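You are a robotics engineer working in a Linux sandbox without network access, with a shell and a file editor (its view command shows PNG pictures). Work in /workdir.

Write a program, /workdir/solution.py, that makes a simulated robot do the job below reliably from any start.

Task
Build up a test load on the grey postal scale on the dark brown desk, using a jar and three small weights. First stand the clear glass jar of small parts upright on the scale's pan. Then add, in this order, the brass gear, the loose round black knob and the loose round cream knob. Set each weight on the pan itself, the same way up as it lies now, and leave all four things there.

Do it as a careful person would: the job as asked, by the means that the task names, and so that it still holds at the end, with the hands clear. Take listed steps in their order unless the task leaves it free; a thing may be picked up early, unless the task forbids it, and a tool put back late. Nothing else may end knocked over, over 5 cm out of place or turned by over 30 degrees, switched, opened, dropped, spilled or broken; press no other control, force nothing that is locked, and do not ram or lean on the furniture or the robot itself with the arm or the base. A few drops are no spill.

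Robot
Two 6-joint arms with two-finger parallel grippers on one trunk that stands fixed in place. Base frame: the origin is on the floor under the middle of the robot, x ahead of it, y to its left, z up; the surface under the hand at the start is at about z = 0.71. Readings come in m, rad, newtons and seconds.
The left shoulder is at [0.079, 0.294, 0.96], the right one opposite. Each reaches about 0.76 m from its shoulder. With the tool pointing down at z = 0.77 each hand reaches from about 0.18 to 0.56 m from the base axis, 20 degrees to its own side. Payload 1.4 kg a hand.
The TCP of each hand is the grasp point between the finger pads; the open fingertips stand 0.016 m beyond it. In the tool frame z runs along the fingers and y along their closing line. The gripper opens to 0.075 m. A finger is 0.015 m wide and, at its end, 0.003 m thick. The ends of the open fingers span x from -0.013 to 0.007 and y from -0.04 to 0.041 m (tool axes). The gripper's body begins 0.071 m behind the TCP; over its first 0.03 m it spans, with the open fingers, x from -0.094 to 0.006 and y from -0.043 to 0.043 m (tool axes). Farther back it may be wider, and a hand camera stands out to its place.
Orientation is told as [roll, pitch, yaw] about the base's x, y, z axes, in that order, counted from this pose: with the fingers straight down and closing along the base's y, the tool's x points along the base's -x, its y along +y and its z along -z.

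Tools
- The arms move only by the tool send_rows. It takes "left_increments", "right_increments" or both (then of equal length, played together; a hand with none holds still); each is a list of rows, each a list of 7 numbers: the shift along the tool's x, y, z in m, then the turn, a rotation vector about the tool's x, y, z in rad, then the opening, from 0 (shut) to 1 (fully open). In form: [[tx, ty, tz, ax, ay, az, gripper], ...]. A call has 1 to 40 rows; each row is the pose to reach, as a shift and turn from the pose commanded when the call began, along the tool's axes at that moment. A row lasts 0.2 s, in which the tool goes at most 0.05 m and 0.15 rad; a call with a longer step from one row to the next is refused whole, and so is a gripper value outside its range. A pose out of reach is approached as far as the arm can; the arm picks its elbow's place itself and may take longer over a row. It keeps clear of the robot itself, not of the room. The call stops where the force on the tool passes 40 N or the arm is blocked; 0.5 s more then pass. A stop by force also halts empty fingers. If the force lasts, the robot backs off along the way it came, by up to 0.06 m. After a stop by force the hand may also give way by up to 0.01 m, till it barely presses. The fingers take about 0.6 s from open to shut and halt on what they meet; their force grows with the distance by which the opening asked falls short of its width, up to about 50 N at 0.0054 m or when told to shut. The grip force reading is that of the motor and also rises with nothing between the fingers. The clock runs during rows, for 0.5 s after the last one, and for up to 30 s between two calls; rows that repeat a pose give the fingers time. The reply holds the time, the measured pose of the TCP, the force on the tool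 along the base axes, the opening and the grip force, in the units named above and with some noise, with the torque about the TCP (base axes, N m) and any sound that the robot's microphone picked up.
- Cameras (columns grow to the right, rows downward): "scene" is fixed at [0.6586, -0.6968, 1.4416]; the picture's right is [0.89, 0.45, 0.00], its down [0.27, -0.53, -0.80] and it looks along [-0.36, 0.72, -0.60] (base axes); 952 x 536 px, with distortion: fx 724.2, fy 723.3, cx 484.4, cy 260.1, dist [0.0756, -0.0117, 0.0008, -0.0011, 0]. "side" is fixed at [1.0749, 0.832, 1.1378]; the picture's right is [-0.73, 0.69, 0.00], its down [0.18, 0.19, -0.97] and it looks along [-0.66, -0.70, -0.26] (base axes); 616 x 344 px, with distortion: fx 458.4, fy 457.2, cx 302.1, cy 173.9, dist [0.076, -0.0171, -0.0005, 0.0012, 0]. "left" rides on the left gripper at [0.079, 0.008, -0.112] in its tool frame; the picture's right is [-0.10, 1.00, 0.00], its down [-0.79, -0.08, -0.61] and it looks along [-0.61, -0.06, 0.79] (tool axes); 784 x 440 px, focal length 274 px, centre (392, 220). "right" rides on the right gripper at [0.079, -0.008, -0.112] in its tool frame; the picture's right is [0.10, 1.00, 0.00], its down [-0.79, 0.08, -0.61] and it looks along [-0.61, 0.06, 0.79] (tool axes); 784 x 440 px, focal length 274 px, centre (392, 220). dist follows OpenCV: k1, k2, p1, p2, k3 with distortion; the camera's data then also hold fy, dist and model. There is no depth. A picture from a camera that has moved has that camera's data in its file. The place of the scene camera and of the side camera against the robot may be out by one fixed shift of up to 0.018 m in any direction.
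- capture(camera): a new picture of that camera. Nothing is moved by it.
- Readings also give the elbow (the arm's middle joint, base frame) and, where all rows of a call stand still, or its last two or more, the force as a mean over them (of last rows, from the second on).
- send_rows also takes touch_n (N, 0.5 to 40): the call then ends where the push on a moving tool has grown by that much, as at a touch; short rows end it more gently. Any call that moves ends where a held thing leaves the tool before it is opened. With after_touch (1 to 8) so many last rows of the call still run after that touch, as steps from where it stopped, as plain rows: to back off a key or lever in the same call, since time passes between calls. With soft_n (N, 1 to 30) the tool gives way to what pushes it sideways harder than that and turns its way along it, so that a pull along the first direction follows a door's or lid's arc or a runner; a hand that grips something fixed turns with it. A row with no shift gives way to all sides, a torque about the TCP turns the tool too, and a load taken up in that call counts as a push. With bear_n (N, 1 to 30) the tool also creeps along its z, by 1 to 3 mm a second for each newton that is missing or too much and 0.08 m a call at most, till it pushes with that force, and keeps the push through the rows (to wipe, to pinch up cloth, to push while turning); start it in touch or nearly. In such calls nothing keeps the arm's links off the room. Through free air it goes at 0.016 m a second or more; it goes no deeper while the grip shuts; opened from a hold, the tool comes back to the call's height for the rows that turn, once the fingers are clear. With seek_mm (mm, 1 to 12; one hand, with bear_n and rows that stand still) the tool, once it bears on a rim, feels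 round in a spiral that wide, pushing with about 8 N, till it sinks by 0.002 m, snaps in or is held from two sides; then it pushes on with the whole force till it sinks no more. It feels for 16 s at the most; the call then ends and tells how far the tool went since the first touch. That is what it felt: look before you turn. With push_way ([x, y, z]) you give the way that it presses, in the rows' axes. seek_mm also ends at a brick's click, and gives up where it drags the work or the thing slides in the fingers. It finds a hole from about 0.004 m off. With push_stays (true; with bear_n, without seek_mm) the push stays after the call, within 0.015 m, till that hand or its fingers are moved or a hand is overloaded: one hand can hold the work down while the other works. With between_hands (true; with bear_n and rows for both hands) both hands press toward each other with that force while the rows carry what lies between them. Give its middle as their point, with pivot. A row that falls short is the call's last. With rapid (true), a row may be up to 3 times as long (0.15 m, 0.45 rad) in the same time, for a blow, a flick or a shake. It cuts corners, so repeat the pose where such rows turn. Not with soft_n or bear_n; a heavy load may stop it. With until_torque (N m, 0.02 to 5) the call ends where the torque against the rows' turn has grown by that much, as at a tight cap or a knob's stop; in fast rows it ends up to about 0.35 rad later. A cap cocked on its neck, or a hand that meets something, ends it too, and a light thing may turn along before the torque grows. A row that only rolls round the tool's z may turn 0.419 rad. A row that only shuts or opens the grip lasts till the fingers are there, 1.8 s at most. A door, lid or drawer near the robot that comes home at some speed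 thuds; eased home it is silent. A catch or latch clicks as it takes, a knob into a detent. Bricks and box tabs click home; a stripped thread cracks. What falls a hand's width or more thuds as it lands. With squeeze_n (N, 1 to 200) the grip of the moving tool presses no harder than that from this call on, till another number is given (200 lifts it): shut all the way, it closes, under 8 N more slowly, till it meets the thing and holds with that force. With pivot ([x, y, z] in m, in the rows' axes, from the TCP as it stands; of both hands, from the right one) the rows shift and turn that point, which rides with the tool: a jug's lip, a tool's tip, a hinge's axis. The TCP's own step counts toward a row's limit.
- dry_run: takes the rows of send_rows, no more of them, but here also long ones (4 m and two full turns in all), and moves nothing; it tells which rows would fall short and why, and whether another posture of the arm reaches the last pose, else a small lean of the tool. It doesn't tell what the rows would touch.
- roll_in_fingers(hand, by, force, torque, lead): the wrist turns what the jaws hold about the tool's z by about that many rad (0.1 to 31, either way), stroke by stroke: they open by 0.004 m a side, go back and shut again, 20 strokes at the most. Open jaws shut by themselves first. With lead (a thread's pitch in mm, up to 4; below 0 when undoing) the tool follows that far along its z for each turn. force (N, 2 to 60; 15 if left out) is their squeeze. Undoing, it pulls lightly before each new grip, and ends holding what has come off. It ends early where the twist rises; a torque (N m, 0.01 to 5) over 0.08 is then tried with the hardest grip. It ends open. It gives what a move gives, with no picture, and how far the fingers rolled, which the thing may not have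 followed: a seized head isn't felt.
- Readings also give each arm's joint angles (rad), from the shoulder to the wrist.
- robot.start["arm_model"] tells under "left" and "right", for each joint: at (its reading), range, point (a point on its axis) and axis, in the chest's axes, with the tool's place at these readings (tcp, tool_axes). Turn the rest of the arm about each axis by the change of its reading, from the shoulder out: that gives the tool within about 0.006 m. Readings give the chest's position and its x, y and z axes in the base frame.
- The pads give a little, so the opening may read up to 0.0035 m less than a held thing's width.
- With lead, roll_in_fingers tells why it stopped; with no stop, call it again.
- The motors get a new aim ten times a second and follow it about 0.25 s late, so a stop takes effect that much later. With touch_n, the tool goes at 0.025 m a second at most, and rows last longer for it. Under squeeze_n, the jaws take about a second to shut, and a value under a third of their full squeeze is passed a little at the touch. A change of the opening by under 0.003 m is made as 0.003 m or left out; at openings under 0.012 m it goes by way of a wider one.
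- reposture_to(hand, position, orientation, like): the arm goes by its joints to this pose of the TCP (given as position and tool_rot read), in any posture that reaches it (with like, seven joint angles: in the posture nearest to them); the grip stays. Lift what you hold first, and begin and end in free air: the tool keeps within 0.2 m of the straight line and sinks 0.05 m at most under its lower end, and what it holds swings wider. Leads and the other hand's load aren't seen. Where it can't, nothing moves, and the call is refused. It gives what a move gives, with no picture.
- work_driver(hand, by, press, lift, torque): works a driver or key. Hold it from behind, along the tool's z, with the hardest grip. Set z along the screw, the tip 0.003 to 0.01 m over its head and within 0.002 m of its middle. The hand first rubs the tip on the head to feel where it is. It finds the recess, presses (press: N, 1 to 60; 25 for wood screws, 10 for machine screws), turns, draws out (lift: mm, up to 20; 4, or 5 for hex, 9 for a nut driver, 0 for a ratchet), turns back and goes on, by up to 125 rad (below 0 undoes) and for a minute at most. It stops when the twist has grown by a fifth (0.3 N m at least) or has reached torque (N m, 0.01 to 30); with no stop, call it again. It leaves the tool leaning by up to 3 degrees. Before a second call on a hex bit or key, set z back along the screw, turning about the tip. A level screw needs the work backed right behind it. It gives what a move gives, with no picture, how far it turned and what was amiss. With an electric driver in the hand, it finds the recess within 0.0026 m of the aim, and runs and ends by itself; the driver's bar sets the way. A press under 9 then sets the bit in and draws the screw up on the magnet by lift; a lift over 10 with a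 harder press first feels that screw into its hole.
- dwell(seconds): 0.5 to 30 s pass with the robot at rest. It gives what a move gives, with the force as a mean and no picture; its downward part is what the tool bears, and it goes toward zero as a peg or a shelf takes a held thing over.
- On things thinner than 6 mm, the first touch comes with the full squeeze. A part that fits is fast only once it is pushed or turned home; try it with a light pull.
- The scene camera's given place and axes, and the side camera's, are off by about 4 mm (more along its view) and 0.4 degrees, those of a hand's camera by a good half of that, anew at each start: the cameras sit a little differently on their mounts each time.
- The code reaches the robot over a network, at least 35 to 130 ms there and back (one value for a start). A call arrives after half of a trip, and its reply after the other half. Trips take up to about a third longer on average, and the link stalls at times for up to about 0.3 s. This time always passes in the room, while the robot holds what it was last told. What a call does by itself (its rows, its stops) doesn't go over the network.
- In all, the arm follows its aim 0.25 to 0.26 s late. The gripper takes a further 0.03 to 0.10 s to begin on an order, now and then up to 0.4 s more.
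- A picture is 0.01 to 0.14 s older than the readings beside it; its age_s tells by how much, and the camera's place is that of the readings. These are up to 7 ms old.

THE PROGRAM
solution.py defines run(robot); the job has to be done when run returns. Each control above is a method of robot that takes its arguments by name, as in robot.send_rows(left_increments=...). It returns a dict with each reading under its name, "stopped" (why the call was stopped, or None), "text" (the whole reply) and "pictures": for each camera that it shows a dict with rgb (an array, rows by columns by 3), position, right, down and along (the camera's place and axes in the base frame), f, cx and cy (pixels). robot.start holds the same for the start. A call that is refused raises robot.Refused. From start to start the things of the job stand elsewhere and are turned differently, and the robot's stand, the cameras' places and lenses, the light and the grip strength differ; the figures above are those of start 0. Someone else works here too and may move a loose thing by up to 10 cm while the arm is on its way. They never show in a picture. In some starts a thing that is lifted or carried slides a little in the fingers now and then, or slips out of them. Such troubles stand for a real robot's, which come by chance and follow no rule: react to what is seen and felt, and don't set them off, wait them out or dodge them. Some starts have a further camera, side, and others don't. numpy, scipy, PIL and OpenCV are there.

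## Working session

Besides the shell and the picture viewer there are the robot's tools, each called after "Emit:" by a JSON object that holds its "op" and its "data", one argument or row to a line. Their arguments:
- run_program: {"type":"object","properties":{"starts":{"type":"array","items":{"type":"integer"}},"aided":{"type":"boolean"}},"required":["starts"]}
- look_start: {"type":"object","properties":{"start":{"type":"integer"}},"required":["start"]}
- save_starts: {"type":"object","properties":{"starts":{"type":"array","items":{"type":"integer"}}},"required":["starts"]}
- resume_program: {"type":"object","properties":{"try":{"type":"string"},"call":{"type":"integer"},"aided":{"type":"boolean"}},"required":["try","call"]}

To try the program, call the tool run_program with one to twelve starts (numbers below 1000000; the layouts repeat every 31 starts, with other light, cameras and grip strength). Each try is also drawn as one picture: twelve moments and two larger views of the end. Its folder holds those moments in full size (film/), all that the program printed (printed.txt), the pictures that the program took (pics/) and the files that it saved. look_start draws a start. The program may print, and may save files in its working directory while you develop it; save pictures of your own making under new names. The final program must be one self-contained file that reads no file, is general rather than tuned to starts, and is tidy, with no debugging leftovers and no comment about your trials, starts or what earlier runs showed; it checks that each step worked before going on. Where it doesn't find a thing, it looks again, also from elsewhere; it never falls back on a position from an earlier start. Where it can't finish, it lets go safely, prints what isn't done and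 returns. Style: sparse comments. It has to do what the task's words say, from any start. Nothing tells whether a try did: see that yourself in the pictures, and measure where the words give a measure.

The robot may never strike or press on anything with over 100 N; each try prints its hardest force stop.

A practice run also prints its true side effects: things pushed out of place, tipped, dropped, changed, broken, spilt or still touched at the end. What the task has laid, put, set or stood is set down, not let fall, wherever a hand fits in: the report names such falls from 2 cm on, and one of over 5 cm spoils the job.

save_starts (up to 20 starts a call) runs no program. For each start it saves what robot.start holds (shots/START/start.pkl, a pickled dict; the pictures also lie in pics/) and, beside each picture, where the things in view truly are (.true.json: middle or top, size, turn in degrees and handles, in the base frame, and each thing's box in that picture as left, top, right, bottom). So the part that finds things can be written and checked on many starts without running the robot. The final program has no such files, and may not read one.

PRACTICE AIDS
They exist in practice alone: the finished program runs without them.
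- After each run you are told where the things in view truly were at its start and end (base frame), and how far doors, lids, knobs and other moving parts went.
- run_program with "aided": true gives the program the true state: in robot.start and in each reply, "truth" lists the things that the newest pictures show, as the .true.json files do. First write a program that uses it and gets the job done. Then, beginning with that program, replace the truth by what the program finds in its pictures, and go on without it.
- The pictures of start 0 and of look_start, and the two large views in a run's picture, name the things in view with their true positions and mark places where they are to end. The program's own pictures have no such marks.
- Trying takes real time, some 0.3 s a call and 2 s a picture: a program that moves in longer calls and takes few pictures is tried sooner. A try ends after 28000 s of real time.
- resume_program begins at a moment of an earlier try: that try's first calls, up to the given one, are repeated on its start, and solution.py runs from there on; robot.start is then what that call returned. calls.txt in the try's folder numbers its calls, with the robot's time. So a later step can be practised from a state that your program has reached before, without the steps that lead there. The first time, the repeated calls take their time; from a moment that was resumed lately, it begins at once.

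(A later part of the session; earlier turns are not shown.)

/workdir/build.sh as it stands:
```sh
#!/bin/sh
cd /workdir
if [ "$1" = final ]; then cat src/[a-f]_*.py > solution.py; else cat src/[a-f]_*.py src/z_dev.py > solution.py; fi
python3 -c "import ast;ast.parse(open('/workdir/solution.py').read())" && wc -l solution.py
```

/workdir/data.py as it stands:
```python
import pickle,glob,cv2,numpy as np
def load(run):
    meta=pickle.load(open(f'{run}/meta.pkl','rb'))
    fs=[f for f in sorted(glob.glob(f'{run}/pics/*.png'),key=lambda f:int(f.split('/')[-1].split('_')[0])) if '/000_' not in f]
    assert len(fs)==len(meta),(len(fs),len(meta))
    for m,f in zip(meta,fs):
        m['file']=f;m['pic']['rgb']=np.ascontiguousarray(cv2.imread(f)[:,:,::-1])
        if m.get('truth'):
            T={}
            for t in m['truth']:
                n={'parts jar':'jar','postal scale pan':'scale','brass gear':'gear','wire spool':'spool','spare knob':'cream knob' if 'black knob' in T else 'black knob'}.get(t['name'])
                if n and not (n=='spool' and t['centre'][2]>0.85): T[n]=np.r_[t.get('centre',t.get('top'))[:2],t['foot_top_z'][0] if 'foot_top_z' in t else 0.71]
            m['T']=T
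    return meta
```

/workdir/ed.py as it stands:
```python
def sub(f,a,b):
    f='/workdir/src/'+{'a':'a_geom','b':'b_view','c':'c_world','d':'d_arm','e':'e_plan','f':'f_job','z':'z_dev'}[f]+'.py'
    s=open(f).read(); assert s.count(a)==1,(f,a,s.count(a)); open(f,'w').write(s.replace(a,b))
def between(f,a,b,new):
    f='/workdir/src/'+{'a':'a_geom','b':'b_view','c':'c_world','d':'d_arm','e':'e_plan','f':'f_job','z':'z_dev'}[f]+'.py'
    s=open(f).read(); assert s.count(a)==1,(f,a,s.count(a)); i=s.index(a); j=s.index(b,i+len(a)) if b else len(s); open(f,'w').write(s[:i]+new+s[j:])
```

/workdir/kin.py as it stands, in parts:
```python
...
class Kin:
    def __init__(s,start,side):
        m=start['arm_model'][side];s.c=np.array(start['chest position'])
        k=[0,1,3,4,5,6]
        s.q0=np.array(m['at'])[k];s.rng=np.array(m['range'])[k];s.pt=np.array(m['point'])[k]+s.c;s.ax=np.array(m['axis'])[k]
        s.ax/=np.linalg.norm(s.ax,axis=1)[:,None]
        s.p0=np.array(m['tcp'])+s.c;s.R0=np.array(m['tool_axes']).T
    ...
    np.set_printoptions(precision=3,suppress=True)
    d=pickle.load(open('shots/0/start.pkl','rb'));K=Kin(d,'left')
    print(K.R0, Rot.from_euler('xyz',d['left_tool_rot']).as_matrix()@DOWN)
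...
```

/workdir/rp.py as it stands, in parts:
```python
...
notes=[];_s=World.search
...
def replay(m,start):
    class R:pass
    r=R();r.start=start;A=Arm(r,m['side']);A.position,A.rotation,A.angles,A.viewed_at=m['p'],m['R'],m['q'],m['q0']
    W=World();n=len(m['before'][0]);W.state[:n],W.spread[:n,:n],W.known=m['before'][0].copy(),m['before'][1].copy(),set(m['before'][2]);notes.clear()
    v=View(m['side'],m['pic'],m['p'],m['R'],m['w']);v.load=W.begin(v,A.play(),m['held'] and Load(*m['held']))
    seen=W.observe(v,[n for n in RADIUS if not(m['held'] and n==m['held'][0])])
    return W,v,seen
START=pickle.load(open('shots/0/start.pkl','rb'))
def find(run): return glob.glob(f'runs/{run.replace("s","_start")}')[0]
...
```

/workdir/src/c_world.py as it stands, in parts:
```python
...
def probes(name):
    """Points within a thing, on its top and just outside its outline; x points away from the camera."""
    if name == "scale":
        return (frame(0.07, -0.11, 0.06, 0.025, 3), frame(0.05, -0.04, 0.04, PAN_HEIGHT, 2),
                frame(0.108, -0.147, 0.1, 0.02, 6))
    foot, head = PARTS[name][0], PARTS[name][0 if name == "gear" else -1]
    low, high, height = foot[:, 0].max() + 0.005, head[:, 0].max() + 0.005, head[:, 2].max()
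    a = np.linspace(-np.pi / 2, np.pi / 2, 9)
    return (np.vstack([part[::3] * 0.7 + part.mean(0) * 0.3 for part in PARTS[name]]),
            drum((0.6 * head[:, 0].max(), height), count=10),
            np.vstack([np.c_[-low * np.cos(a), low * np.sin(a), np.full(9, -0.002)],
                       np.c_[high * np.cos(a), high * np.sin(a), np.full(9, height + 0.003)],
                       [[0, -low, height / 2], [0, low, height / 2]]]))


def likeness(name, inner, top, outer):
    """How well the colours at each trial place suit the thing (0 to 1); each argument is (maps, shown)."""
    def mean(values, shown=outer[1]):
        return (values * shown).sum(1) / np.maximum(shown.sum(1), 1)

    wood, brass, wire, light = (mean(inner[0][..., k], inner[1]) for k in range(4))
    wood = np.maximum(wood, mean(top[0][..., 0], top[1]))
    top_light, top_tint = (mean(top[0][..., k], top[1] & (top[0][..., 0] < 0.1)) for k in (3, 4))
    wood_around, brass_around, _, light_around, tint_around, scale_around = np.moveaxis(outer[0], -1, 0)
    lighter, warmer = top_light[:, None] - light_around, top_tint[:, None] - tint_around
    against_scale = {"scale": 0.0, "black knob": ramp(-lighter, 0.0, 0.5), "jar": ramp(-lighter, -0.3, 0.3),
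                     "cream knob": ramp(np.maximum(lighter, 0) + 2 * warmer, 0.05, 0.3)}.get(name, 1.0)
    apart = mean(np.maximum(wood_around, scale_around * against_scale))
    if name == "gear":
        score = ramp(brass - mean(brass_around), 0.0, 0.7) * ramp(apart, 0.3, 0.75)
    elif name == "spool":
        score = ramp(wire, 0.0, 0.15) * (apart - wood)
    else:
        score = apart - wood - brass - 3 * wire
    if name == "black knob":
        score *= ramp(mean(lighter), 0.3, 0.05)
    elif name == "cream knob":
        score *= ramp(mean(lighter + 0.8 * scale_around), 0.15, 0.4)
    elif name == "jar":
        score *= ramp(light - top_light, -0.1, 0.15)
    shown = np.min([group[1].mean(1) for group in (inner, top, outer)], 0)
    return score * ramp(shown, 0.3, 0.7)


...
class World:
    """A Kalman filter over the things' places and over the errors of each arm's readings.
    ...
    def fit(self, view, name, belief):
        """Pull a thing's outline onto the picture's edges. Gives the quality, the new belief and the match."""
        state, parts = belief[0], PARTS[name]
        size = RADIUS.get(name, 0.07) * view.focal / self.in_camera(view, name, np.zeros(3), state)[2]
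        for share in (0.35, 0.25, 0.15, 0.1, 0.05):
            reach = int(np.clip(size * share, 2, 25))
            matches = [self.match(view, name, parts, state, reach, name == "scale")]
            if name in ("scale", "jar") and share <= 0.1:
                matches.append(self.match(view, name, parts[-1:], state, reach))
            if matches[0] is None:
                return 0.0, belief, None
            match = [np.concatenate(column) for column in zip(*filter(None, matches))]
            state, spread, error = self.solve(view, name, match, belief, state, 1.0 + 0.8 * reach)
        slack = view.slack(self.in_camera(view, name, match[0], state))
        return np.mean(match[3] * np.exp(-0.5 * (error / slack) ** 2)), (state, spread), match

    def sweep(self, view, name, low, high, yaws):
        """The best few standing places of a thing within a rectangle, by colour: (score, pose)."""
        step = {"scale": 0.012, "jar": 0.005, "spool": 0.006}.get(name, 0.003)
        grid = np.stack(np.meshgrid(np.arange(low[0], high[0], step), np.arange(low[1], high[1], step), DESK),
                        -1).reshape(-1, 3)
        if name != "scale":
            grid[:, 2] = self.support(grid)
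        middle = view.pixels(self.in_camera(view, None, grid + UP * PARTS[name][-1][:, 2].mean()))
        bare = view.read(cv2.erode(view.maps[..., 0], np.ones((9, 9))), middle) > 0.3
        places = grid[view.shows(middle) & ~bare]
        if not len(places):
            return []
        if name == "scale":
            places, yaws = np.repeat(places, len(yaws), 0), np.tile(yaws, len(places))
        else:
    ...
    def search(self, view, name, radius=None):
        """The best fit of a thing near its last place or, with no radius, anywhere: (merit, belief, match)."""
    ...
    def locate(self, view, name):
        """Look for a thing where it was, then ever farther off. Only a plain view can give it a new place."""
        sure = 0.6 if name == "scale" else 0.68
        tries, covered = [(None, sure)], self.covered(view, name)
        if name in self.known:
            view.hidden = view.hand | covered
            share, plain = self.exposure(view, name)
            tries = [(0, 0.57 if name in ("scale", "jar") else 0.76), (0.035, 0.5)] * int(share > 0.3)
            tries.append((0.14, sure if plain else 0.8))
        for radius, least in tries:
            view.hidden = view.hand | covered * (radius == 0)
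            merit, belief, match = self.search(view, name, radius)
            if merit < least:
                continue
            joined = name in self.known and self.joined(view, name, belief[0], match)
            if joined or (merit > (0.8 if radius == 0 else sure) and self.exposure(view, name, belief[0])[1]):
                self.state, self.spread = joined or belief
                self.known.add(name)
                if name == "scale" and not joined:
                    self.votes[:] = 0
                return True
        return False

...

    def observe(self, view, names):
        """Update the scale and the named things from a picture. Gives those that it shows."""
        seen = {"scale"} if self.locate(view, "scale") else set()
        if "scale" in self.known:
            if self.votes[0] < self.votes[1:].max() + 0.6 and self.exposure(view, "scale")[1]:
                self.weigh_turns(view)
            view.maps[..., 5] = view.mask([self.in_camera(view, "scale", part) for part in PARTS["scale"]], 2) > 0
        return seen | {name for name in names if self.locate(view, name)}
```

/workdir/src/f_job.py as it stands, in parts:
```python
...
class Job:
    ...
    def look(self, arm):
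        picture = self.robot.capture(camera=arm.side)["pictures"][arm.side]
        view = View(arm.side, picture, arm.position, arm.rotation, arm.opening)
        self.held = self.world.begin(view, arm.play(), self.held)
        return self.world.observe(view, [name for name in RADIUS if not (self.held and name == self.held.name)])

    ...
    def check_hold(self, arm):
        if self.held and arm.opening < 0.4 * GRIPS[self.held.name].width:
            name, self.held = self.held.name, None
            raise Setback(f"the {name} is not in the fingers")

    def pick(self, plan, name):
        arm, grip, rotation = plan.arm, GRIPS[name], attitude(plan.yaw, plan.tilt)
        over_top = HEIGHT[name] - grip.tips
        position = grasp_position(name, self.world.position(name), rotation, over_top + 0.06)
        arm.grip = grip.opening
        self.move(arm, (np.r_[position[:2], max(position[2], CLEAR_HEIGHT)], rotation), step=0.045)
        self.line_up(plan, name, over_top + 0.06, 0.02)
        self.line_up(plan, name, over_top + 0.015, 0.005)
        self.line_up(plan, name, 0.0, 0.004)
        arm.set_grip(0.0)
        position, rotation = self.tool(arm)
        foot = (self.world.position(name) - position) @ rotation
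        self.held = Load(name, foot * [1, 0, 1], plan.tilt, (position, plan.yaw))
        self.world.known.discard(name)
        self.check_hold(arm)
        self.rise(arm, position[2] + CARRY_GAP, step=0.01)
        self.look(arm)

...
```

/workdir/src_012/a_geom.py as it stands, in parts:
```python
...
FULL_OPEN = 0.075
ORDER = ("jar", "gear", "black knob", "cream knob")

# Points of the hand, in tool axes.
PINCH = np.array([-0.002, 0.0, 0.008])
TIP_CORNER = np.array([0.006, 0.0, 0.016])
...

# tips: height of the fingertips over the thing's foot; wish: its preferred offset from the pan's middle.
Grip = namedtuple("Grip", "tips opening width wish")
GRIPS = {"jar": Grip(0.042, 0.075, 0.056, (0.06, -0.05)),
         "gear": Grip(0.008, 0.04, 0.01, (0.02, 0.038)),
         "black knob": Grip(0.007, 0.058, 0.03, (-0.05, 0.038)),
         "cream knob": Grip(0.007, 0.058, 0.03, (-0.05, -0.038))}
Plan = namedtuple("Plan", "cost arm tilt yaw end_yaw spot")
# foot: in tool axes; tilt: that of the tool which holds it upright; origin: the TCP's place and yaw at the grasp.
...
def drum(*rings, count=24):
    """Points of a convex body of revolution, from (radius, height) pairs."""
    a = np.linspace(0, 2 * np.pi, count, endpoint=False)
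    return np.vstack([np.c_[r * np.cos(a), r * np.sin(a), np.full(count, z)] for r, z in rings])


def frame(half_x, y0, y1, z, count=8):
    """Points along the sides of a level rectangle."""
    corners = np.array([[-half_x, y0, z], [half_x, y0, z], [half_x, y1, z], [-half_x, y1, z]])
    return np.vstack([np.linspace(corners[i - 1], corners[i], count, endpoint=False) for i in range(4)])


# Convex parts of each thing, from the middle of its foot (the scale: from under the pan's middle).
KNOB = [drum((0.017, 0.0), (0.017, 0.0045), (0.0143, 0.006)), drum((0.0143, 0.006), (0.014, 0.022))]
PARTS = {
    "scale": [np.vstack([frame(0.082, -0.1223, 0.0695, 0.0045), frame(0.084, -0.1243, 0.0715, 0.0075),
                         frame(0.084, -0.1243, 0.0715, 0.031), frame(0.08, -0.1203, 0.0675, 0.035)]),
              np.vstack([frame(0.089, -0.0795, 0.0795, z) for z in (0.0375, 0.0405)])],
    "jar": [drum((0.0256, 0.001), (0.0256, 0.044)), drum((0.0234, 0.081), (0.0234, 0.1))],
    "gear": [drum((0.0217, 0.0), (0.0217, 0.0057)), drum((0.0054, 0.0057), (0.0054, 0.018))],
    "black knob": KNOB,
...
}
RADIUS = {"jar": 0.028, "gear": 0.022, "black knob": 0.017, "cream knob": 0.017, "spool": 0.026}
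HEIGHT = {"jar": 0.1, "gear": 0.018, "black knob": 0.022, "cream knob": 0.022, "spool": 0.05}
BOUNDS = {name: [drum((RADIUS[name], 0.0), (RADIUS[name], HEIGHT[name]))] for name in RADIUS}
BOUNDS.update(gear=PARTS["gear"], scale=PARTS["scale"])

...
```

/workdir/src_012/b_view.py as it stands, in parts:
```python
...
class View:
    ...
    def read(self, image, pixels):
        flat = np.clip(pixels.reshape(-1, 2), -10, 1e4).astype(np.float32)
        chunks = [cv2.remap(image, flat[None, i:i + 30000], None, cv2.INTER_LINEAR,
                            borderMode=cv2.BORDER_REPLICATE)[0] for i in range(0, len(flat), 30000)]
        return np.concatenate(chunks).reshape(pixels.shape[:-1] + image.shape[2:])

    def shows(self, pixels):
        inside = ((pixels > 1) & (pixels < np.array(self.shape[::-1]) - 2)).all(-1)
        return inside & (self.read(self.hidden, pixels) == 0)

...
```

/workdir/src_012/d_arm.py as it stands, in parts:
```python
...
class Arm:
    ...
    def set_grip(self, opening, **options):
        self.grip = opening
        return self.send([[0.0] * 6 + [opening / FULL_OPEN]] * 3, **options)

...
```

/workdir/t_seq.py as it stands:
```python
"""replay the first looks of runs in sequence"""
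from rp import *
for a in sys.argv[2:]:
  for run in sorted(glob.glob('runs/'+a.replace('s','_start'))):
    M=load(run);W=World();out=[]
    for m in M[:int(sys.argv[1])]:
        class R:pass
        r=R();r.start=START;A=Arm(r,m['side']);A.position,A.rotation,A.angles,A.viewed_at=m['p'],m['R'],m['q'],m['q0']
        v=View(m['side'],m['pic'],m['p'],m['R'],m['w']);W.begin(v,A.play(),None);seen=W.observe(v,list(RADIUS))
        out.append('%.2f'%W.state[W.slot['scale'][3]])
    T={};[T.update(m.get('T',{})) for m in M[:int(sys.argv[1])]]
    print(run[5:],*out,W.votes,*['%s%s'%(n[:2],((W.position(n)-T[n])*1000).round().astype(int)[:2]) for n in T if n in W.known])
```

View /workdir/v/a.jpg

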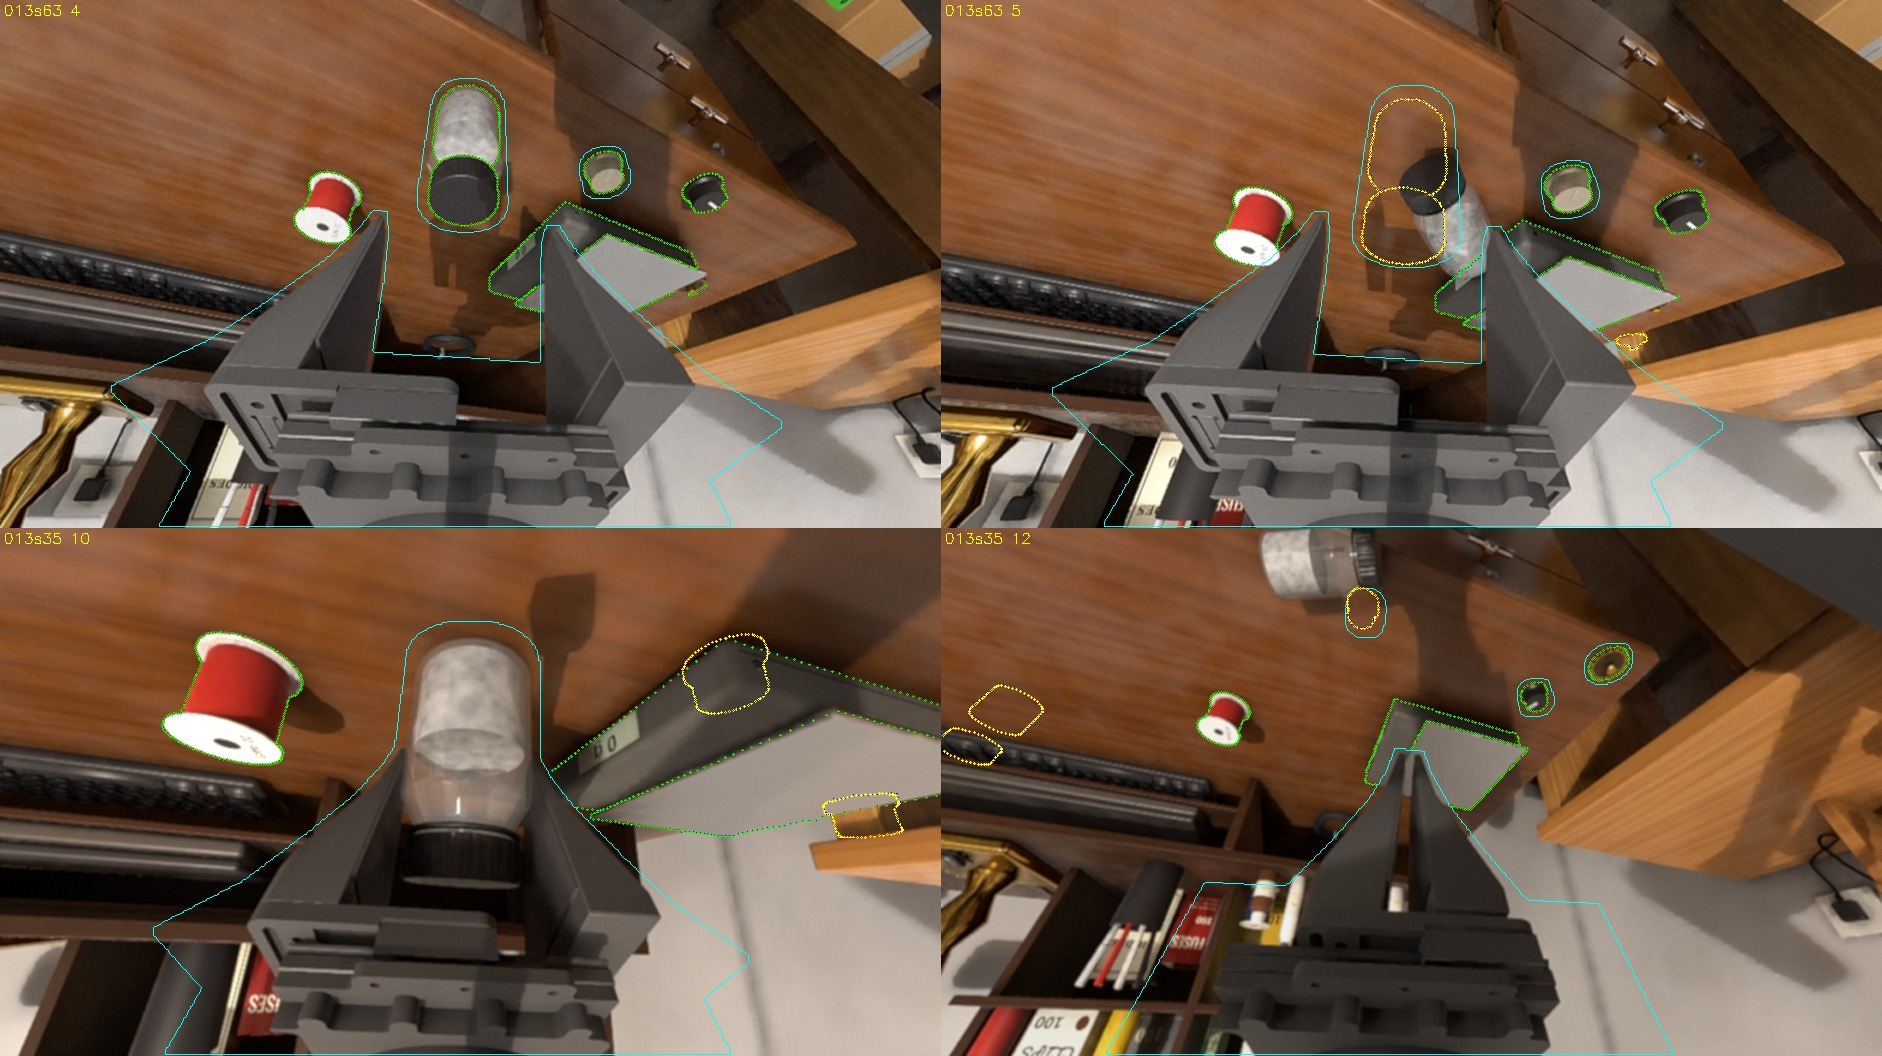

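```bash
cd /workdir; grep -n -B9 -A6 "not in the fingers" runs/011_start19/log.txt | cut -c1-200 | grep -v est-true | head -24; grep -h "left the tool" runs/01[23]_start35/log.txt | cut -c100-500; grep -h -o "w 0.0[0-9]* [0-9.]*" runs/01[123]_*/log.txt | awk '$3>20{printf "%.3f\n",$2}' | sort | uniq -c | tr '\n' ' '; for r in runs/013_*; do grep -m1 -o "w 0.055[0-9]* [0-9.]*" $r/log.txt; done | tr '\n' ' '
```

```text
95-   t61.9 l n2 d [ 1.2 -2.5 27.6] p [0.294  0.1509 0.7398] F [-0.6, 3.2, 8.9] w 0.0399 0.1   
96-   t62.6 l n1 d [ 3.4 -2.   3.1] p [0.295  0.1491 0.7394] F [-2.6, 3.9, 11.8] w 0.0399 0.2   
97-EASE left
98-   t63.4 l n1 d [-3.9  0.1 -5. ] p [0.2954 0.1494 0.7402] F [0.2, 1.5, -0.5] w 0.0398 0.2   
99- LOOK 17 0.6s scale/0 0.83, jar/0.14 0.29, gear/0 0.96, black/0.14 0.46, cream/0.14 0.20, spool/0 0.86 | err [-1.6  3.9 -2.2] [-7.4 13.5 -0.6]
101-   t65.7 l n3 d [0. 0. 0.] p [0.2952 0.1491 0.7402] F [0.1, 0.9, 1.4] w 0.0105 50.4   
102-   t66.7 l n2 d [-11.1   0.2 -14.2] p [0.2878 0.1517 0.7527] F [1.1, 1.0, -5.1] w 0.0114 0.0   
103-   t67.3 l n1 d [-7.9  5.4 -1.1] p [0.2894 0.1519 0.7548] F [0.4, -1.8, 0.8] w 0.0 38.5  stopped in row 1 (left hand): the held thing left the tool; the commanded pose is now the measured one {'st
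104:  SETBACK in pick the gear is not in the fingers
105-WITHDRAW left
106-   t69.5 l n8 d [ -86.7    0.  -117.2] p [0.2866 0.1527 0.8965] F [-0.1, 1.1, -4.8] w 0.0 38.4   
107-   t70.3 l n1 d [-4.   2.1 -2.1] p [0.2899 0.1517 0.9018] F [-0.9, 1.2, -2.5] w 0.0 38.3   
108- LOOK 18 0.5s scale/0 0.92, jar/0 0.89, gear/None 0.13, black/0 0.99, cream/0 0.97, spool/0.14 0.00 | err [-1.4  3.8 -1.9] [-4.4  9.9 -2.3]
110:  SETBACK in transfer the gear is not in the fingers
111-TRANSFER gear
112-UNSEEN {'gear'} [0.292  0.1551 0.7104]
113-   t73.2 l n8 d [ -12.6   -4.1 -112.7] p [0.2606 0.2006 1.0012] F [-2.5, 2.0, -4.1] w 0.004 0.0   
114- LOOK 19 0.4s scale/0 0.95, jar/0 0.90, gear/None 0.98, black/0 0.99, cream/0 0.98, spool/0 0.98 | err [-2.6  2.4 -0.9] [-4.1  6.7  3.4]
116-CHOOSE gear
pped in row 5 (right hand): the held thing left the tool; the commanded pose is now the measured one {'stopped in row 5 (right hand)': 'the held thing left the tool; the commanded pose is now the measured one'}
ped in row 8 (right hand): the held thing left the tool; the commanded pose is now the measured one {'stopped in row 8 (right hand)': 'the held thing left the tool; the commanded pose is now the measured one'}
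      9 0.000      90 0.010     254 0.011     147 0.029     383 0.030      96 0.031     395 0.055 w 0.0552 49.8 w 0.0552 52.2 w 0.0551 59.1 w 0.0554 50.5 w 0.055 50.3 w 0.0551 50.0 w 0.055 52.1 w 0.055 50.2 w 0.055 54.0 w 0.0553 51.8 
```

```bash
cd /workdir; export OMP_NUM_THREADS=1; python3 - <<'E'
from ed import *
sub('a','''# tips: height of the fingertips over the thing's foot; wish: its preferred offset from the pan's middle.
Grip = namedtuple("Grip", "tips opening width wish")
GRIPS = {"jar": Grip(0.042, 0.075, 0.056, (0.06, -0.05)),
         "gear": Grip(0.008, 0.04, 0.01, (0.02, 0.038)),
         "black knob": Grip(0.007, 0.058, 0.03, (-0.05, 0.038)),
         "cream knob": Grip(0.007, 0.058, 0.03, (-0.05, -0.038))}''','''# tips: height of the fingertips over the thing's foot; shut: the opening that holds it firmly;
# wish: its preferred offset from the pan's middle.
Grip = namedtuple("Grip", "tips opening shut wish")
GRIPS = {"jar": Grip(0.042, 0.075, 0.05, (0.06, -0.05)),
         "gear": Grip(0.008, 0.04, 0.005, (0.02, 0.038)),
         "black knob": Grip(0.007, 0.058, 0.023, (-0.05, 0.038)),
         "cream knob": Grip(0.007, 0.058, 0.023, (-0.05, -0.038))}''')
sub('f','''        if self.held and arm.opening < 0.4 * GRIPS[self.held.name].width:
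            name, self.held = self.held.name, None
''','''        if self.held and arm.opening < GRIPS[self.held.name].shut + 0.002:
            name, self.held = self.held.name, None
            arm.set_grip(GRIPS[name].opening)
''')
sub('f','arm.set_grip(0.0)','arm.set_grip(grip.shut)')
import pickle,numpy as np
np.set_printoptions(precision=3,suppress=True)
s=pickle.load(open('shots/0/start.pkl','rb'))
for k,v in s['arm_model']['right'].items(): print(k,np.array(v).tolist())
E
./build.sh; cat kin.py
```

```text
at [-0.43319, 0.09896, 0.0, 1.78966, 1.24791, 1.58179, -0.42883]
range [[-2.58309, 3.01942], [-1.53589, 2.05949], [0.0, 0.0], [0.03491, 3.05433], [-1.53589, 1.53589], [0.03491, 3.10669], [-2.05949, 2.05949]]
point [[0.06, -0.3, -0.0409], [0.0782, -0.3084, 0.0], [0.0782, -0.3084, 0.0], [0.1018, -0.3193, 0.2627], [0.3301, -0.4249, 0.2431], [0.3663, -0.4416, 0.1693], [0.3304, -0.4255, 0.1338]]
axis [[0.0, 0.0, 1.0], [0.4197, 0.9077, 0.0], [0.0, 0.0, 0.0], [0.4197, 0.9077, 0.0], [0.4197, 0.9077, 0.0], [-0.9077, 0.4197, -0.005], [-0.0001, -0.0121, -0.9999]]
slides [False, False, False, False, False, False, False]
tcp [0.2864, -0.4269, 0.0029]
tool_axes [[-1.0, 0.0042, 0.0001], [0.0042, 0.9999, -0.0121], [-0.0001, -0.0121, -0.9999]]
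1116 solution.py
import numpy as np,pickle
from scipy.spatial.transform import Rotation as Rot
from scipy.optimize import least_squares
DOWN=np.diag([-1.,1,-1])
def rv(v): return Rot.from_rotvec(v).as_matrix()
class Kin:
    def __init__(s,start,side):
        m=start['arm_model'][side];s.c=np.array(start['chest position'])
        k=[0,1,3,4,5,6]
        s.q0=np.array(m['at'])[k];s.rng=np.array(m['range'])[k];s.pt=np.array(m['point'])[k]+s.c;s.ax=np.array(m['axis'])[k]
        s.ax/=np.linalg.norm(s.ax,axis=1)[:,None]
        s.p0=np.array(m['tcp'])+s.c;s.R0=np.array(m['tool_axes']).T
    def fk(s,q):
        R=np.eye(3);t=np.zeros(3);J=[]
        for a,p,d in zip(s.ax,s.pt,q-s.q0):
            J.append((R@a,R@p+t))
            E=rv(a*d);t=t+R@(p-E@p);R=R@E
        return R@s.p0+t,R@s.R0,J
    def ik(s,p,R,q=None):
        q=s.q0.copy() if q is None else q.copy()
        for i in range(60):
            a,b,J=s.fk(q)
            e=np.r_[p-a,0.3*Rot.from_matrix(R@b.T).as_rotvec()]
            if np.abs(e).max()<1e-4:break
            M=np.array([np.r_[np.cross(x,a-o),0.3*x] for x,o in J]).T
            d=np.linalg.solve(M.T@M+1e-4*np.eye(6),M.T@e)
            q=np.clip(q+d*min(1,0.4/np.abs(d).max()),s.rng[:,0],s.rng[:,1])
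        return q,np.linalg.norm(e)
def orient(yaw,tilt): return rv([0,0,yaw])@rv([0,-tilt,0])@DOWN
if __name__=='__main__':
    np.set_printoptions(precision=3,suppress=True)
    d=pickle.load(open('shots/0/start.pkl','rb'));K=Kin(d,'left')
    print(K.R0, Rot.from_euler('xyz',d['left_tool_rot']).as_matrix()@DOWN)
    for z in(0.72,0.77,0.85,0.9,0.95,1.0):
        for tilt in(-30,-15,0,10,20,30,40,50):
            ok=[r for r in np.arange(0.1,0.8,0.01) if K.ik(np.array([0.06+r,0.3,z]),orient(0,np.radians(tilt)))[1]<1e-3]
            print(z,tilt,'%.2f-%.2f'%(min(ok),max(ok)) if ok else None,end=' | ')
        print()
    import json
    for s in range(20):
        th=json.load(open(f'shots/{s}/pics/000_left.true.json'))['things']
        o=[]
        for t in th[:5]:
            c=np.array(t.get('centre',t.get('top')))[:2]
            o.append('%s L%.2f R%.2f'%(t['name'][-4:],np.linalg.norm(c-[.06,.3]),np.linalg.norm(c-[.06,-.3])))
        print(s,' | '.join(o))
```

Emit:
{"op": "run_program", "data": {
  "starts": [35,19],
  "aided": true
}}

```text
start 35: the program ran to its end; ended at 192 s after 168 calls; force stops 0; side effects: none; picture: runs/014_start35/film.png
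truly, at the start (base frame, m): parts jar middle [0.547, -0.184, 0.76], turned 130.0 degrees; postal scale pan top [0.53, 0.009, 0.751], turned 0.0 degrees; brass gear middle [0.305, 0.119, 0.719], turned 173.0 degrees; spare knob middle [0.375, 0.062, 0.721], turned -116.0 degrees; spare knob middle [0.343, -0.178, 0.721], turned -177.0 degrees; postal scale middle [0.53, -0.013, 0.73], turned 0.0 degrees; wire spool middle [0.55, -0.336, 0.735], turned 0.0 degrees
truly, at the end (base frame, m): parts jar middle [0.574, -0.022, 0.801], turned 144.0 degrees; postal scale pan top [0.53, 0.009, 0.751], turned 0.0 degrees; brass gear middle [0.543, 0.048, 0.76], turned 144.0 degrees; spare knob middle [0.478, 0.056, 0.762], turned -110.0 degrees; spare knob middle [0.48, -0.033, 0.762], turned 161.0 degrees; gooseneck lamp power switch middle [0.314, 0.624, 0.961], turned to -0.0 degrees (shut 0.0, open 18.0); gooseneck lamp middle [0.253, 0.67, 1.122], turned 0.0 degrees; desk speaker volume knob middle [0.17, 0.675, 0.962], turned to 0.0 degrees (shut 0.0, open 180.0); desk microphone middle [0.05, 0.67, 1.086], turned 30.0 degrees; desk speaker middle [0.19, 0.73, 1.03], turned -20.0 degrees; book middle [0.05, 0.4, 0.671], turned 3.0 degrees; stiff coiled cable middle [0.26, 0.7, 0.825], turned 140.0 degrees; wire spool middle [0.55, -0.336, 0.735], turned 0.0 degrees; stiff coiled cable middle [0.26, 0.7, 0.803], turned 70.0 degrees; book middle [0.05, 0.4, 0.647], turned 0.0 degrees; stiff coiled cable middle [0.26, 0.7, 0.781], turned 0.0 degrees
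truly, parts that move: gooseneck lamp power switch turns from 0 (shut) to 18 (open) degrees: -0 at the start, -0 to -0 on the way, -0 at the end; desk left writing slide slides from 0 (shut) to 300 (open) mm: 0 at the start, 0 to 0 on the way, 0 at the end; desk speaker volume knob turns from 0 (shut) to 180 (open) degrees: 0 at the start, 0 to 0 on the way, 0 at the end; desk left top drawer slides from 0 (shut) to 380 (open) mm: 0 at the start, 0 to 0 on the way, 0 at the end; desk left file drawer slides from 0 (shut) to 400 (open) mm: 0 at the start, 0 to 0 on the way, 0 at the end
Setback: the gear is not in the fingers.
The jar, the gear and both knobs stand on the pan.

start 19: the program ran to its end; ended at 160 s after 147 calls; force stops 0; side effects: none; picture: runs/014_start19/film.png
truly, at the start (base frame, m): parts jar middle [0.426, -0.236, 0.76], turned -6.0 degrees; postal scale pan top [0.48, 0.055, 0.751], turned 0.0 degrees; brass gear middle [0.293, 0.16, 0.719], turned 115.0 degrees; spare knob middle [0.301, -0.018, 0.721], turned 8.0 degrees; spare knob middle [0.263, -0.081, 0.721], turned 119.0 degrees; postal scale middle [0.48, 0.033, 0.73], turned 0.0 degrees; desk left writing slide middle [0.484, 0.0, 0.661], slid to 0.0 (shut 0.0, open 0.3); bottle of cement middle [0.71, 0.04, 0.912], turned -90.0 degrees; wire spool middle [0.5, -0.29, 0.735], turned 0.0 degrees; bottle of ink middle [0.715, -0.005, 0.935], turned -90.0 degrees; tin of flux middle [0.71, -0.075, 0.9], turned -90.0 degrees; oil pen middle [0.715, -0.14, 0.942], turned -90.0 degrees; bottle of varnish middle [0.71, -0.19, 0.917], turned -90.0 degrees; desk left top drawer middle [0.454, 0.0, 0.557], slid to 0.0 (shut 0.0, open 0.38)
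truly, at the end (base frame, m): parts jar middle [0.525, 0.024, 0.801], turned 19.0 degrees; postal scale pan top [0.48, 0.055, 0.751], turned 0.0 degrees; brass gear middle [0.493, 0.095, 0.76], turned 118.0 degrees; spare knob middle [0.428, 0.1, 0.762], turned 33.0 degrees; spare knob middle [0.423, 0.012, 0.762], turned 175.0 degrees; wire spool middle [0.5, -0.29, 0.735], turned 0.0 degrees; gooseneck lamp middle [0.203, 0.72, 1.122], turned 0.0 degrees; desk speaker volume knob middle [0.12, 0.725, 0.962], turned to 0.0 degrees (shut 0.0, open 180.0); book middle [0.0, 0.45, 0.671], turned 3.0 degrees; book middle [0.0, 0.45, 0.647], turned 0.0 degrees; stiff coiled cable middle [0.21, 0.75, 0.825], turned 140.0 degrees; desk microphone middle [0.0, 0.72, 1.086], turned 30.0 degrees; desk speaker middle [0.14, 0.78, 1.03], turned -20.0 degrees
truly, parts that move: desk left writing slide slides from 0 (shut) to 300 (open) mm: 0 at the start, 0 to 0 on the way, 0 at the end; desk left top drawer slides from 0 (shut) to 380 (open) mm: 0 at the start, 0 to 0 on the way, 0 at the end; desk speaker volume knob turns from 0 (shut) to 180 (open) degrees: 0 at the start, 0 to 0 on the way, 0 at the end; desk left file drawer slides from 0 (shut) to 400 (open) mm: 0 at the start, 0 to 0 on the way, 0 at the end
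The jar, the gear and both knobs stand on the pan.
```

```bash
cd /workdir; grep -n -B16 -A12 -m1 "not in the fingers" runs/014_start35/log.txt | sed 's/est-true.*HELD/HELD/' | grep -v est-true| cut -c1-170 ; echo; grep -E "HELD|w 0.05[0-6]" runs/014_start35/log.txt | sed 's/est-true.*HELD/HELD/' | cut -c1-130 | head -22;  grep -h -o "w 0.0[0-9]* [0-9.]*" runs/014_*/log.txt | awk '$3>3{printf "%.3f/%d\n",$2,$3/5}' | sort | uniq -c | tr '\n' ' '
```

```text
89-   t60.7 l n2 d [-0.7 -0.2 31. ] p [0.3017 0.1198 0.7381] F [-2.7, 2.3, 3.1] w 0.0403 0.0   
90-   t61.5 l n1 d [ 3.1 -0.4  1.2] p [0.3022 0.12   0.7356] F [-0.3, 1.0, 2.7] w 0.0403 0.0   
91- LOOK 16 0.5s scale/0 0.83, jar/0.14 0.27, gear/0 0.97, black/0.14 0.28, cream/0.14 0.33, spool/0 0.86 | err [-1.   1.1  2.5] [2.6 1.6 0.2]
93-   t63.8 l n3 d [0. 0. 0.] p [0.3031 0.12   0.7357] F [-1.5, -0.2, 3.3] w 0.0109 31.6   
94-   t64.8 l n2 d [-10.1  -0.6 -14.9] p [0.3002 0.1214 0.7488] F [1.4, -1.8, -3.2] w 0.0109 31.3   
95-   t65.6 l n1 d [-4.9  1.8 -2.7] p [0.3018 0.1214 0.7522] F [1.3, -1.5, -3.5] w 0.0109 31.4   
96- LOOK 17 0.2s scale/0 0.90, jar/0 0.66, black/0 0.99, cream/0.14 0.13, spool/0.14 0.00 | err [-1.   1.3  2.6] [ 1.8  1.7 -0.5]
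97-      HELD [0.305 0.121 0.726 0.744] [ 0.3 -1.3  0.7] slid 0.5
98-DELIVER left
99-CARRY left [0.54   0.0518 0.7761] -1.0813537808247584
100-   t68.0 l n6 d [-3.7 86.9 -2.5] p [0.3811 0.157  0.7589] F [-5.9, -1.1, 2.0] w 0.0109 31.1   
101- LOOK 18 0.3s scale/0 0.81, jar/0.14 0.13, black/0 0.99, cream/0 0.97, spool/0.14 0.00 | err [-0.5  0.8  2.5] [ 0.2 -2.1  0.7]
102-      HELD [0.384 0.154 0.733 0.752] [-0.8 -3.1  1.6] slid -0.1
103-   t71.0 l n7 d [-40.3  68.8  21.9] p [0.4664 0.1462 0.7655] F [-0.5, -0.1, -0.8] w 0.0047 0.0  stopped in row 7 (left hand): the held thing left the tool; the comman
104-   t72.5 l n3 d [0. 0. 0.] p [0.4662 0.1459 0.7655] F [-0.2, 0.1, 0.1] w 0.0406 0.1   
105:  SETBACK in carry the gear is not in the fingers
106-  SETBACK in deliver the gear is not in the fingers
107-WITHDRAW left
108-   t74.5 l n7 d [ -76.    -2.9 -110.1] p [0.4651 0.1471 0.892 ] F [0.2, 0.2, -2.7] w 0.0406 0.1   
109-   t75.3 l n1 d [-5.4  0.2 -5.2] p [0.4665 0.1461 0.8985] F [-4.5, 0.5, -2.9] w 0.0406 0.2   
110- LOOK 19 0.4s scale/0 0.94, jar/0 0.78, gear/None 0.09, black/0 0.99, cream/0 0.97, spool/0.14 0.00 | err [-0.4  1.2  2.1] [ 0.1 -0.2 -0.3]
112-  SETBACK in transfer the gear is not in the fingers
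113-UNSEEN {'gear'} [0.3049 0.1167 0.7105]
114-   t77.9 l n7 d [  64.1 -159.8 -161.9] p [0.2599 0.2014 1.0037] F [0.9, 1.3, -2.6] w 0.005 0.0   
115- LOOK 20 0.5s scale/0 0.84, jar/0 0.81, gear/None 0.95, black/0 0.99, cream/0 0.98, spool/0 0.99 | err [-0.7  0.6  2.3] [ 1.  -0.7  0.3]
117-TRANSFER gear

   t25.1 r n3 d [0. 0. 0.] p [ 0.5434 -0.1796  0.7731] F [2.6, 1.1, 1.1] w 0.0549 49.6   
   t26.1 r n2 d [-10.4  -0.1 -14.7] p [ 0.536  -0.1827  0.7747] F [0.3, 0.6, -3.2] w 0.0549 49.7   
   t27.2 r n2 d [-15.6   1.5  -9.4] p [ 0.5362 -0.1816  0.7859] F [1.0, 0.2, -4.2] w 0.0549 49.7   
   t28.0 r n1 d [-9.1  0.5 -0.2] p [ 0.5405 -0.1803  0.7899] F [-1.0, -0.5, -3.8] w 0.0549 49.4   
      HELD [ 0.543 -0.184  0.725  0.826] [-1.8 -4.9 -0.1] slid -0.5
   t30.0 r n2 d [ -8.7  -0.1 -12.6] p [ 0.5427 -0.1808  0.8055] F [0.7, 0.0, -4.8] w 0.0549 49.6   
   t32.2 r n8 d [-39.5  71.2  -7.5] p [ 0.5558 -0.1075  0.8491] F [-4.8, -1.7, -2.6] w 0.0549 48.9   
      HELD [ 0.56  -0.112  0.784  0.885] [ 0.1 -6.1 -2.2] slid -1.1
   t35.3 r n9 d [-23.8  72.5  33.2] p [ 0.5734 -0.0264  0.8378] F [-7.5, -4.1, -2.6] w 0.0549 49.1   
      HELD [ 0.578 -0.033  0.771  0.873] [ 0.2 -5.7 -0.4] slid 0.6
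   t37.2 r n3 d [-0.1 10.2  1.9] p [ 0.5712 -0.0176  0.8352] F [-8.1, -5.3, -2.2] w 0.0549 49.5   
      HELD [ 0.576 -0.024  0.769  0.87 ] [ 0.2 -5.6 -0.9] slid 0.0
   t38.9 r n2 d [4.7 2.9 5.1] p [ 0.5693 -0.0151  0.8309] F [-2.4, -2.7, -1.1] w 0.0549 48.6   
      HELD [ 0.574 -0.022  0.764  0.865] [ 0.7 -5.3  0.3] slid 0.4
   t40.9 r n4 d [6.3 0.5 7.8] p [ 0.5703 -0.0147  0.8227] F [4.3, 1.6, -0.6] w 0.0549 49.3   
   t41.9 r n2 d [4.2 0.5 2.9] p [ 0.5676 -0.0151  0.8173] F [0.4, -0.4, -1.1] w 0.0549 49.7   
   t42.9 r n2 d [ 1.6 -0.3  3.8] p [ 0.569  -0.0135  0.8168] F [-9.6, -6.7, -0.6] w 0.0549 49.2   
   t43.7 r n1 d [-0.6 -0.  -0.8] p [ 0.5691 -0.0135  0.8172] F [-6.9, -4.4, -1.2] w 0.0549 49.5   
      HELD [0.305 0.121 0.726 0.744] [ 0.3 -1.3  0.7] slid 0.5
      HELD [0.384 0.154 0.733 0.752] [-0.8 -3.1  1.6] slid -0.1
      HELD [0.451 0.146 0.727 0.745] [ 0.3 -3.4  0.3] slid 0.5
      HELD [0.53  0.123 0.78  0.798] [-0.3 -6.4  0.6] slid 0.2
     23 0.011/4       1 0.011/5       4 0.011/6       3 0.029/10      20 0.029/9       4 0.030/10       7 0.030/9      11 0.031/8      25 0.055/9 
```

```bash
cd /workdir; export OMP_NUM_THREADS=1; cp -r src src_014; python3 - <<'E'
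from ed import *
sub('a','''ORDER = ("jar", "gear", "black knob", "cream knob")
''','''ORDER = ("jar", "gear", "black knob", "cream knob")
JARS = ("jar", "lying jar")
OBLONG = ("scale", "lying jar")
''')
sub('a','''         "gear": Grip(''','''         "lying jar": Grip(0.021, 0.075, 0.04, None),
         "gear": Grip(''')
sub('a','''"cost arm tilt yaw end_yaw spot"''','''"cost arm tilt yaw end_yaw goal"''')
sub('a','''# Convex parts of each thing, from the middle of its foot (the scale: from under the pan's middle).
''','''# Convex parts of each thing, from the middle of its foot, or from under the scale's pan or the lying jar's lid.
JAR = [drum((0.0256, 0.001), (0.0256, 0.044)), drum((0.0234, 0.081), (0.0234, 0.1))]
''')
sub('a','''    "jar": [drum((0.0256, 0.001), (0.0256, 0.044)), drum((0.0234, 0.081), (0.0234, 0.1))],
''','''    "jar": JAR,
    "lying jar": [part[:, ::-1] + [-0.09, 0.0, 0.028] for part in JAR],
''')
sub('a','''RADIUS = {"jar": 0.028, ''','''RADIUS = {"jar": 0.028, "lying jar": 0.028, ''')
sub('a','''HEIGHT = {"jar": 0.1, ''','''HEIGHT = {"jar": 0.1, "lying jar": 0.056, ''')
sub('a','''BOUNDS.update(gear=PARTS["gear"], scale=PARTS["scale"])''','''BOUNDS.update({name: PARTS[name] for name in ("gear", *OBLONG)})''')
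sub('c','''    foot, head = PARTS[name][0]''','''    inner = [part[::3] * 0.7 + part.mean(0) * 0.3 for part in PARTS[name]]
    if name == "lying jar":
        return np.vstack(inner), inner[-1], frame(0.064, -0.038, 0.038, 0.028, 5) - [0.04, 0, 0]
    foot, head = PARTS[name][0]''')
sub('c','''    return (np.vstack([part[::3] * 0.7 + part.mean(0) * 0.3 for part in PARTS[name]]),
            drum(''','''    return (np.vstack(inner), drum(''')
sub('c','''just outside its outline; x points away from the camera."""''','''just outside its outline; a round thing is seen along x."""''')
sub('c','''    elif name == "jar":''','''    elif name in JARS:''')
sub('c','''{"scale": 0.012, "jar": 0.005, "spool": 0.006}''','''{"scale": 0.012, "jar": 0.005, "lying jar": 0.009, "spool": 0.006}''')
sub('c','''        if name == "scale":
            places, yaws''','''        if name in OBLONG:
            places, yaws''')
sub('c','''if name in ("scale", "jar") and share''','''if name in ("scale", *JARS) and share''')
sub('c','''0.57 if name in ("scale", "jar") else''','''0.57 if name in ("scale", *JARS) else''')
sub('c','''        if name != "scale":
            prior[yaw]''','''        if name not in OBLONG:
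            prior[yaw]''')
between('c','''    def observe(self''','''        seen = {"scale"}''','''    def observe(self, view, held):
        """Update the places of the things that are not held from a picture. Gives those that it shows."""
''')
sub('c','''        return seen | {name for name in names if self.locate(view, name)}''','''        jar, view.hidden = "jar", view.hand
        if jar not in self.known | {held}:
            jar = max(JARS, key=lambda name: self.search(view, name)[0])
        seen |= {name for name in (jar, *ORDER[1:], "spool") if name != held and self.locate(view, name)}
        if "jar" in seen:
            self.known.discard("lying jar")
        return seen''')
sub('f','''self.world.observe(view, [name for name in RADIUS if not (self.held and name == self.held.name)])''','''self.world.observe(view, self.held and self.held.name)''')
E
sed -i "s/seen=W.observe(v,\[n for n in RADIUS if not(m\['held'\] and n==m\['held'\]\[0\])\])/seen=W.observe(v,m['held'] and m['held'][0])/" rp.py; sed -i 's/W.observe(v,list(RADIUS))/W.observe(v,None)/' t_seq.py
cat > t_ly.py <<'E'
import time
from rp import *
for run,idx in (('013s63',range(7,24)),('013s35',range(11,24))):
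    M=load(find(run))
    for i in idx:
        t=time.process_time();W,v,seen=replay(M[i],START)
        print(run,i,'%.1fs'%(time.process_time()-t),[('%s %.2f'%(n,x[0])) for n,r,x in notes if 'jar' in n][:2],W.state[W.slot['lying jar']] if 'lying jar' in seen else '')
E
python3 - <<'E'
import re
s=open('rp.py').read()
s=s.replace("W=World();n=len(m['before'][0]);W.state[:n],W.spread[:n,:n],W.known=m['before'][0].copy(),m['before'][1].copy(),set(m['before'][2]);notes.clear()","W=World();n=len(m['before'][0]);ix=np.arange(n) if n==len(W.state) else np.delete(np.arange(len(W.state)),W.slot['lying jar']);W.state[ix],W.spread[np.ix_(ix,ix)],W.known=m['before'][0].copy(),m['before'][1].copy(),set(m['before'][2]);notes.clear()")
open('rp.py','w').write(s)
E
python3 t_ly.py
```

```text
013s63 7 2.1s ['jar 0.36', 'lying jar 0.85'] [ 0.359 -0.248  0.71   4.033]
013s63 8 2.0s ['jar 0.27', 'lying jar 0.86'] [ 0.359 -0.248  0.71   4.03 ]
013s63 9 2.5s ['jar 0.24', 'lying jar 0.90'] [ 0.357 -0.247  0.71   4.046]
013s63 10 2.4s ['jar 0.27', 'lying jar 0.73'] [ 0.358 -0.247  0.71   4.053]
013s63 11 2.9s ['jar 0.26', 'lying jar 0.36'] 
013s63 12 2.2s ['jar 0.29', 'lying jar 0.53'] 
013s63 13 2.0s ['jar 0.21', 'lying jar 0.94'] [ 0.359 -0.248  0.71   4.027]
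013s63 14 1.4s ['jar 0.22', 'lying jar 0.34'] 
013s63 15 0.6s ['jar 0.22', 'lying jar 0.25'] 
013s63 16 2.4s ['jar 0.15', 'lying jar 0.38'] 
013s63 17 2.4s ['jar 0.21', 'lying jar 0.21'] 
013s63 18 2.2s ['jar 0.34', 'lying jar 0.40'] 
013s63 19 2.1s ['jar 0.25', 'lying jar 0.87'] [ 0.358 -0.248  0.71   4.028]
013s63 20 2.6s ['jar 0.25', 'lying jar 0.93'] [ 0.358 -0.247  0.71   4.047]
013s63 21 2.4s ['jar 0.26', 'lying jar 0.31'] 
013s63 22 2.7s ['jar 0.24', 'lying jar 0.34'] 
013s63 23 1.8s ['jar 0.29', 'lying jar 0.25'] 
013s35 11 1.5s ['jar 0.16', 'lying jar 0.38'] 
013s35 12 2.6s ['jar 0.23', 'lying jar 0.85'] [ 0.288 -0.195  0.71   2.008]
013s35 13 2.3s ['jar 0.26', 'lying jar 0.81'] [ 0.289 -0.196  0.71   1.992]
013s35 14 2.6s ['jar 0.27', 'lying jar 0.36'] 
013s35 15 3.3s ['jar 0.25', 'lying jar 0.33'] 
013s35 16 2.0s ['jar 0.22', 'lying jar 0.34'] 
013s35 17 2.4s ['jar 0.16', 'lying jar 0.33'] 
013s35 18 2.2s ['jar 0.24', 'lying jar 0.31'] 
013s35 19 2.7s ['jar 0.18', 'lying jar 0.22'] 
013s35 20 0.6s ['jar 0.22', 'lying jar 0.50'] 
013s35 21 2.2s ['jar 0.14', 'lying jar 0.15'] 
013s35 22 2.1s ['jar 0.31', 'lying jar 0.26'] 
013s35 23 2.5s ['jar 0.27', 'lying jar 0.84'] [ 0.287 -0.194  0.71   1.993]
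```

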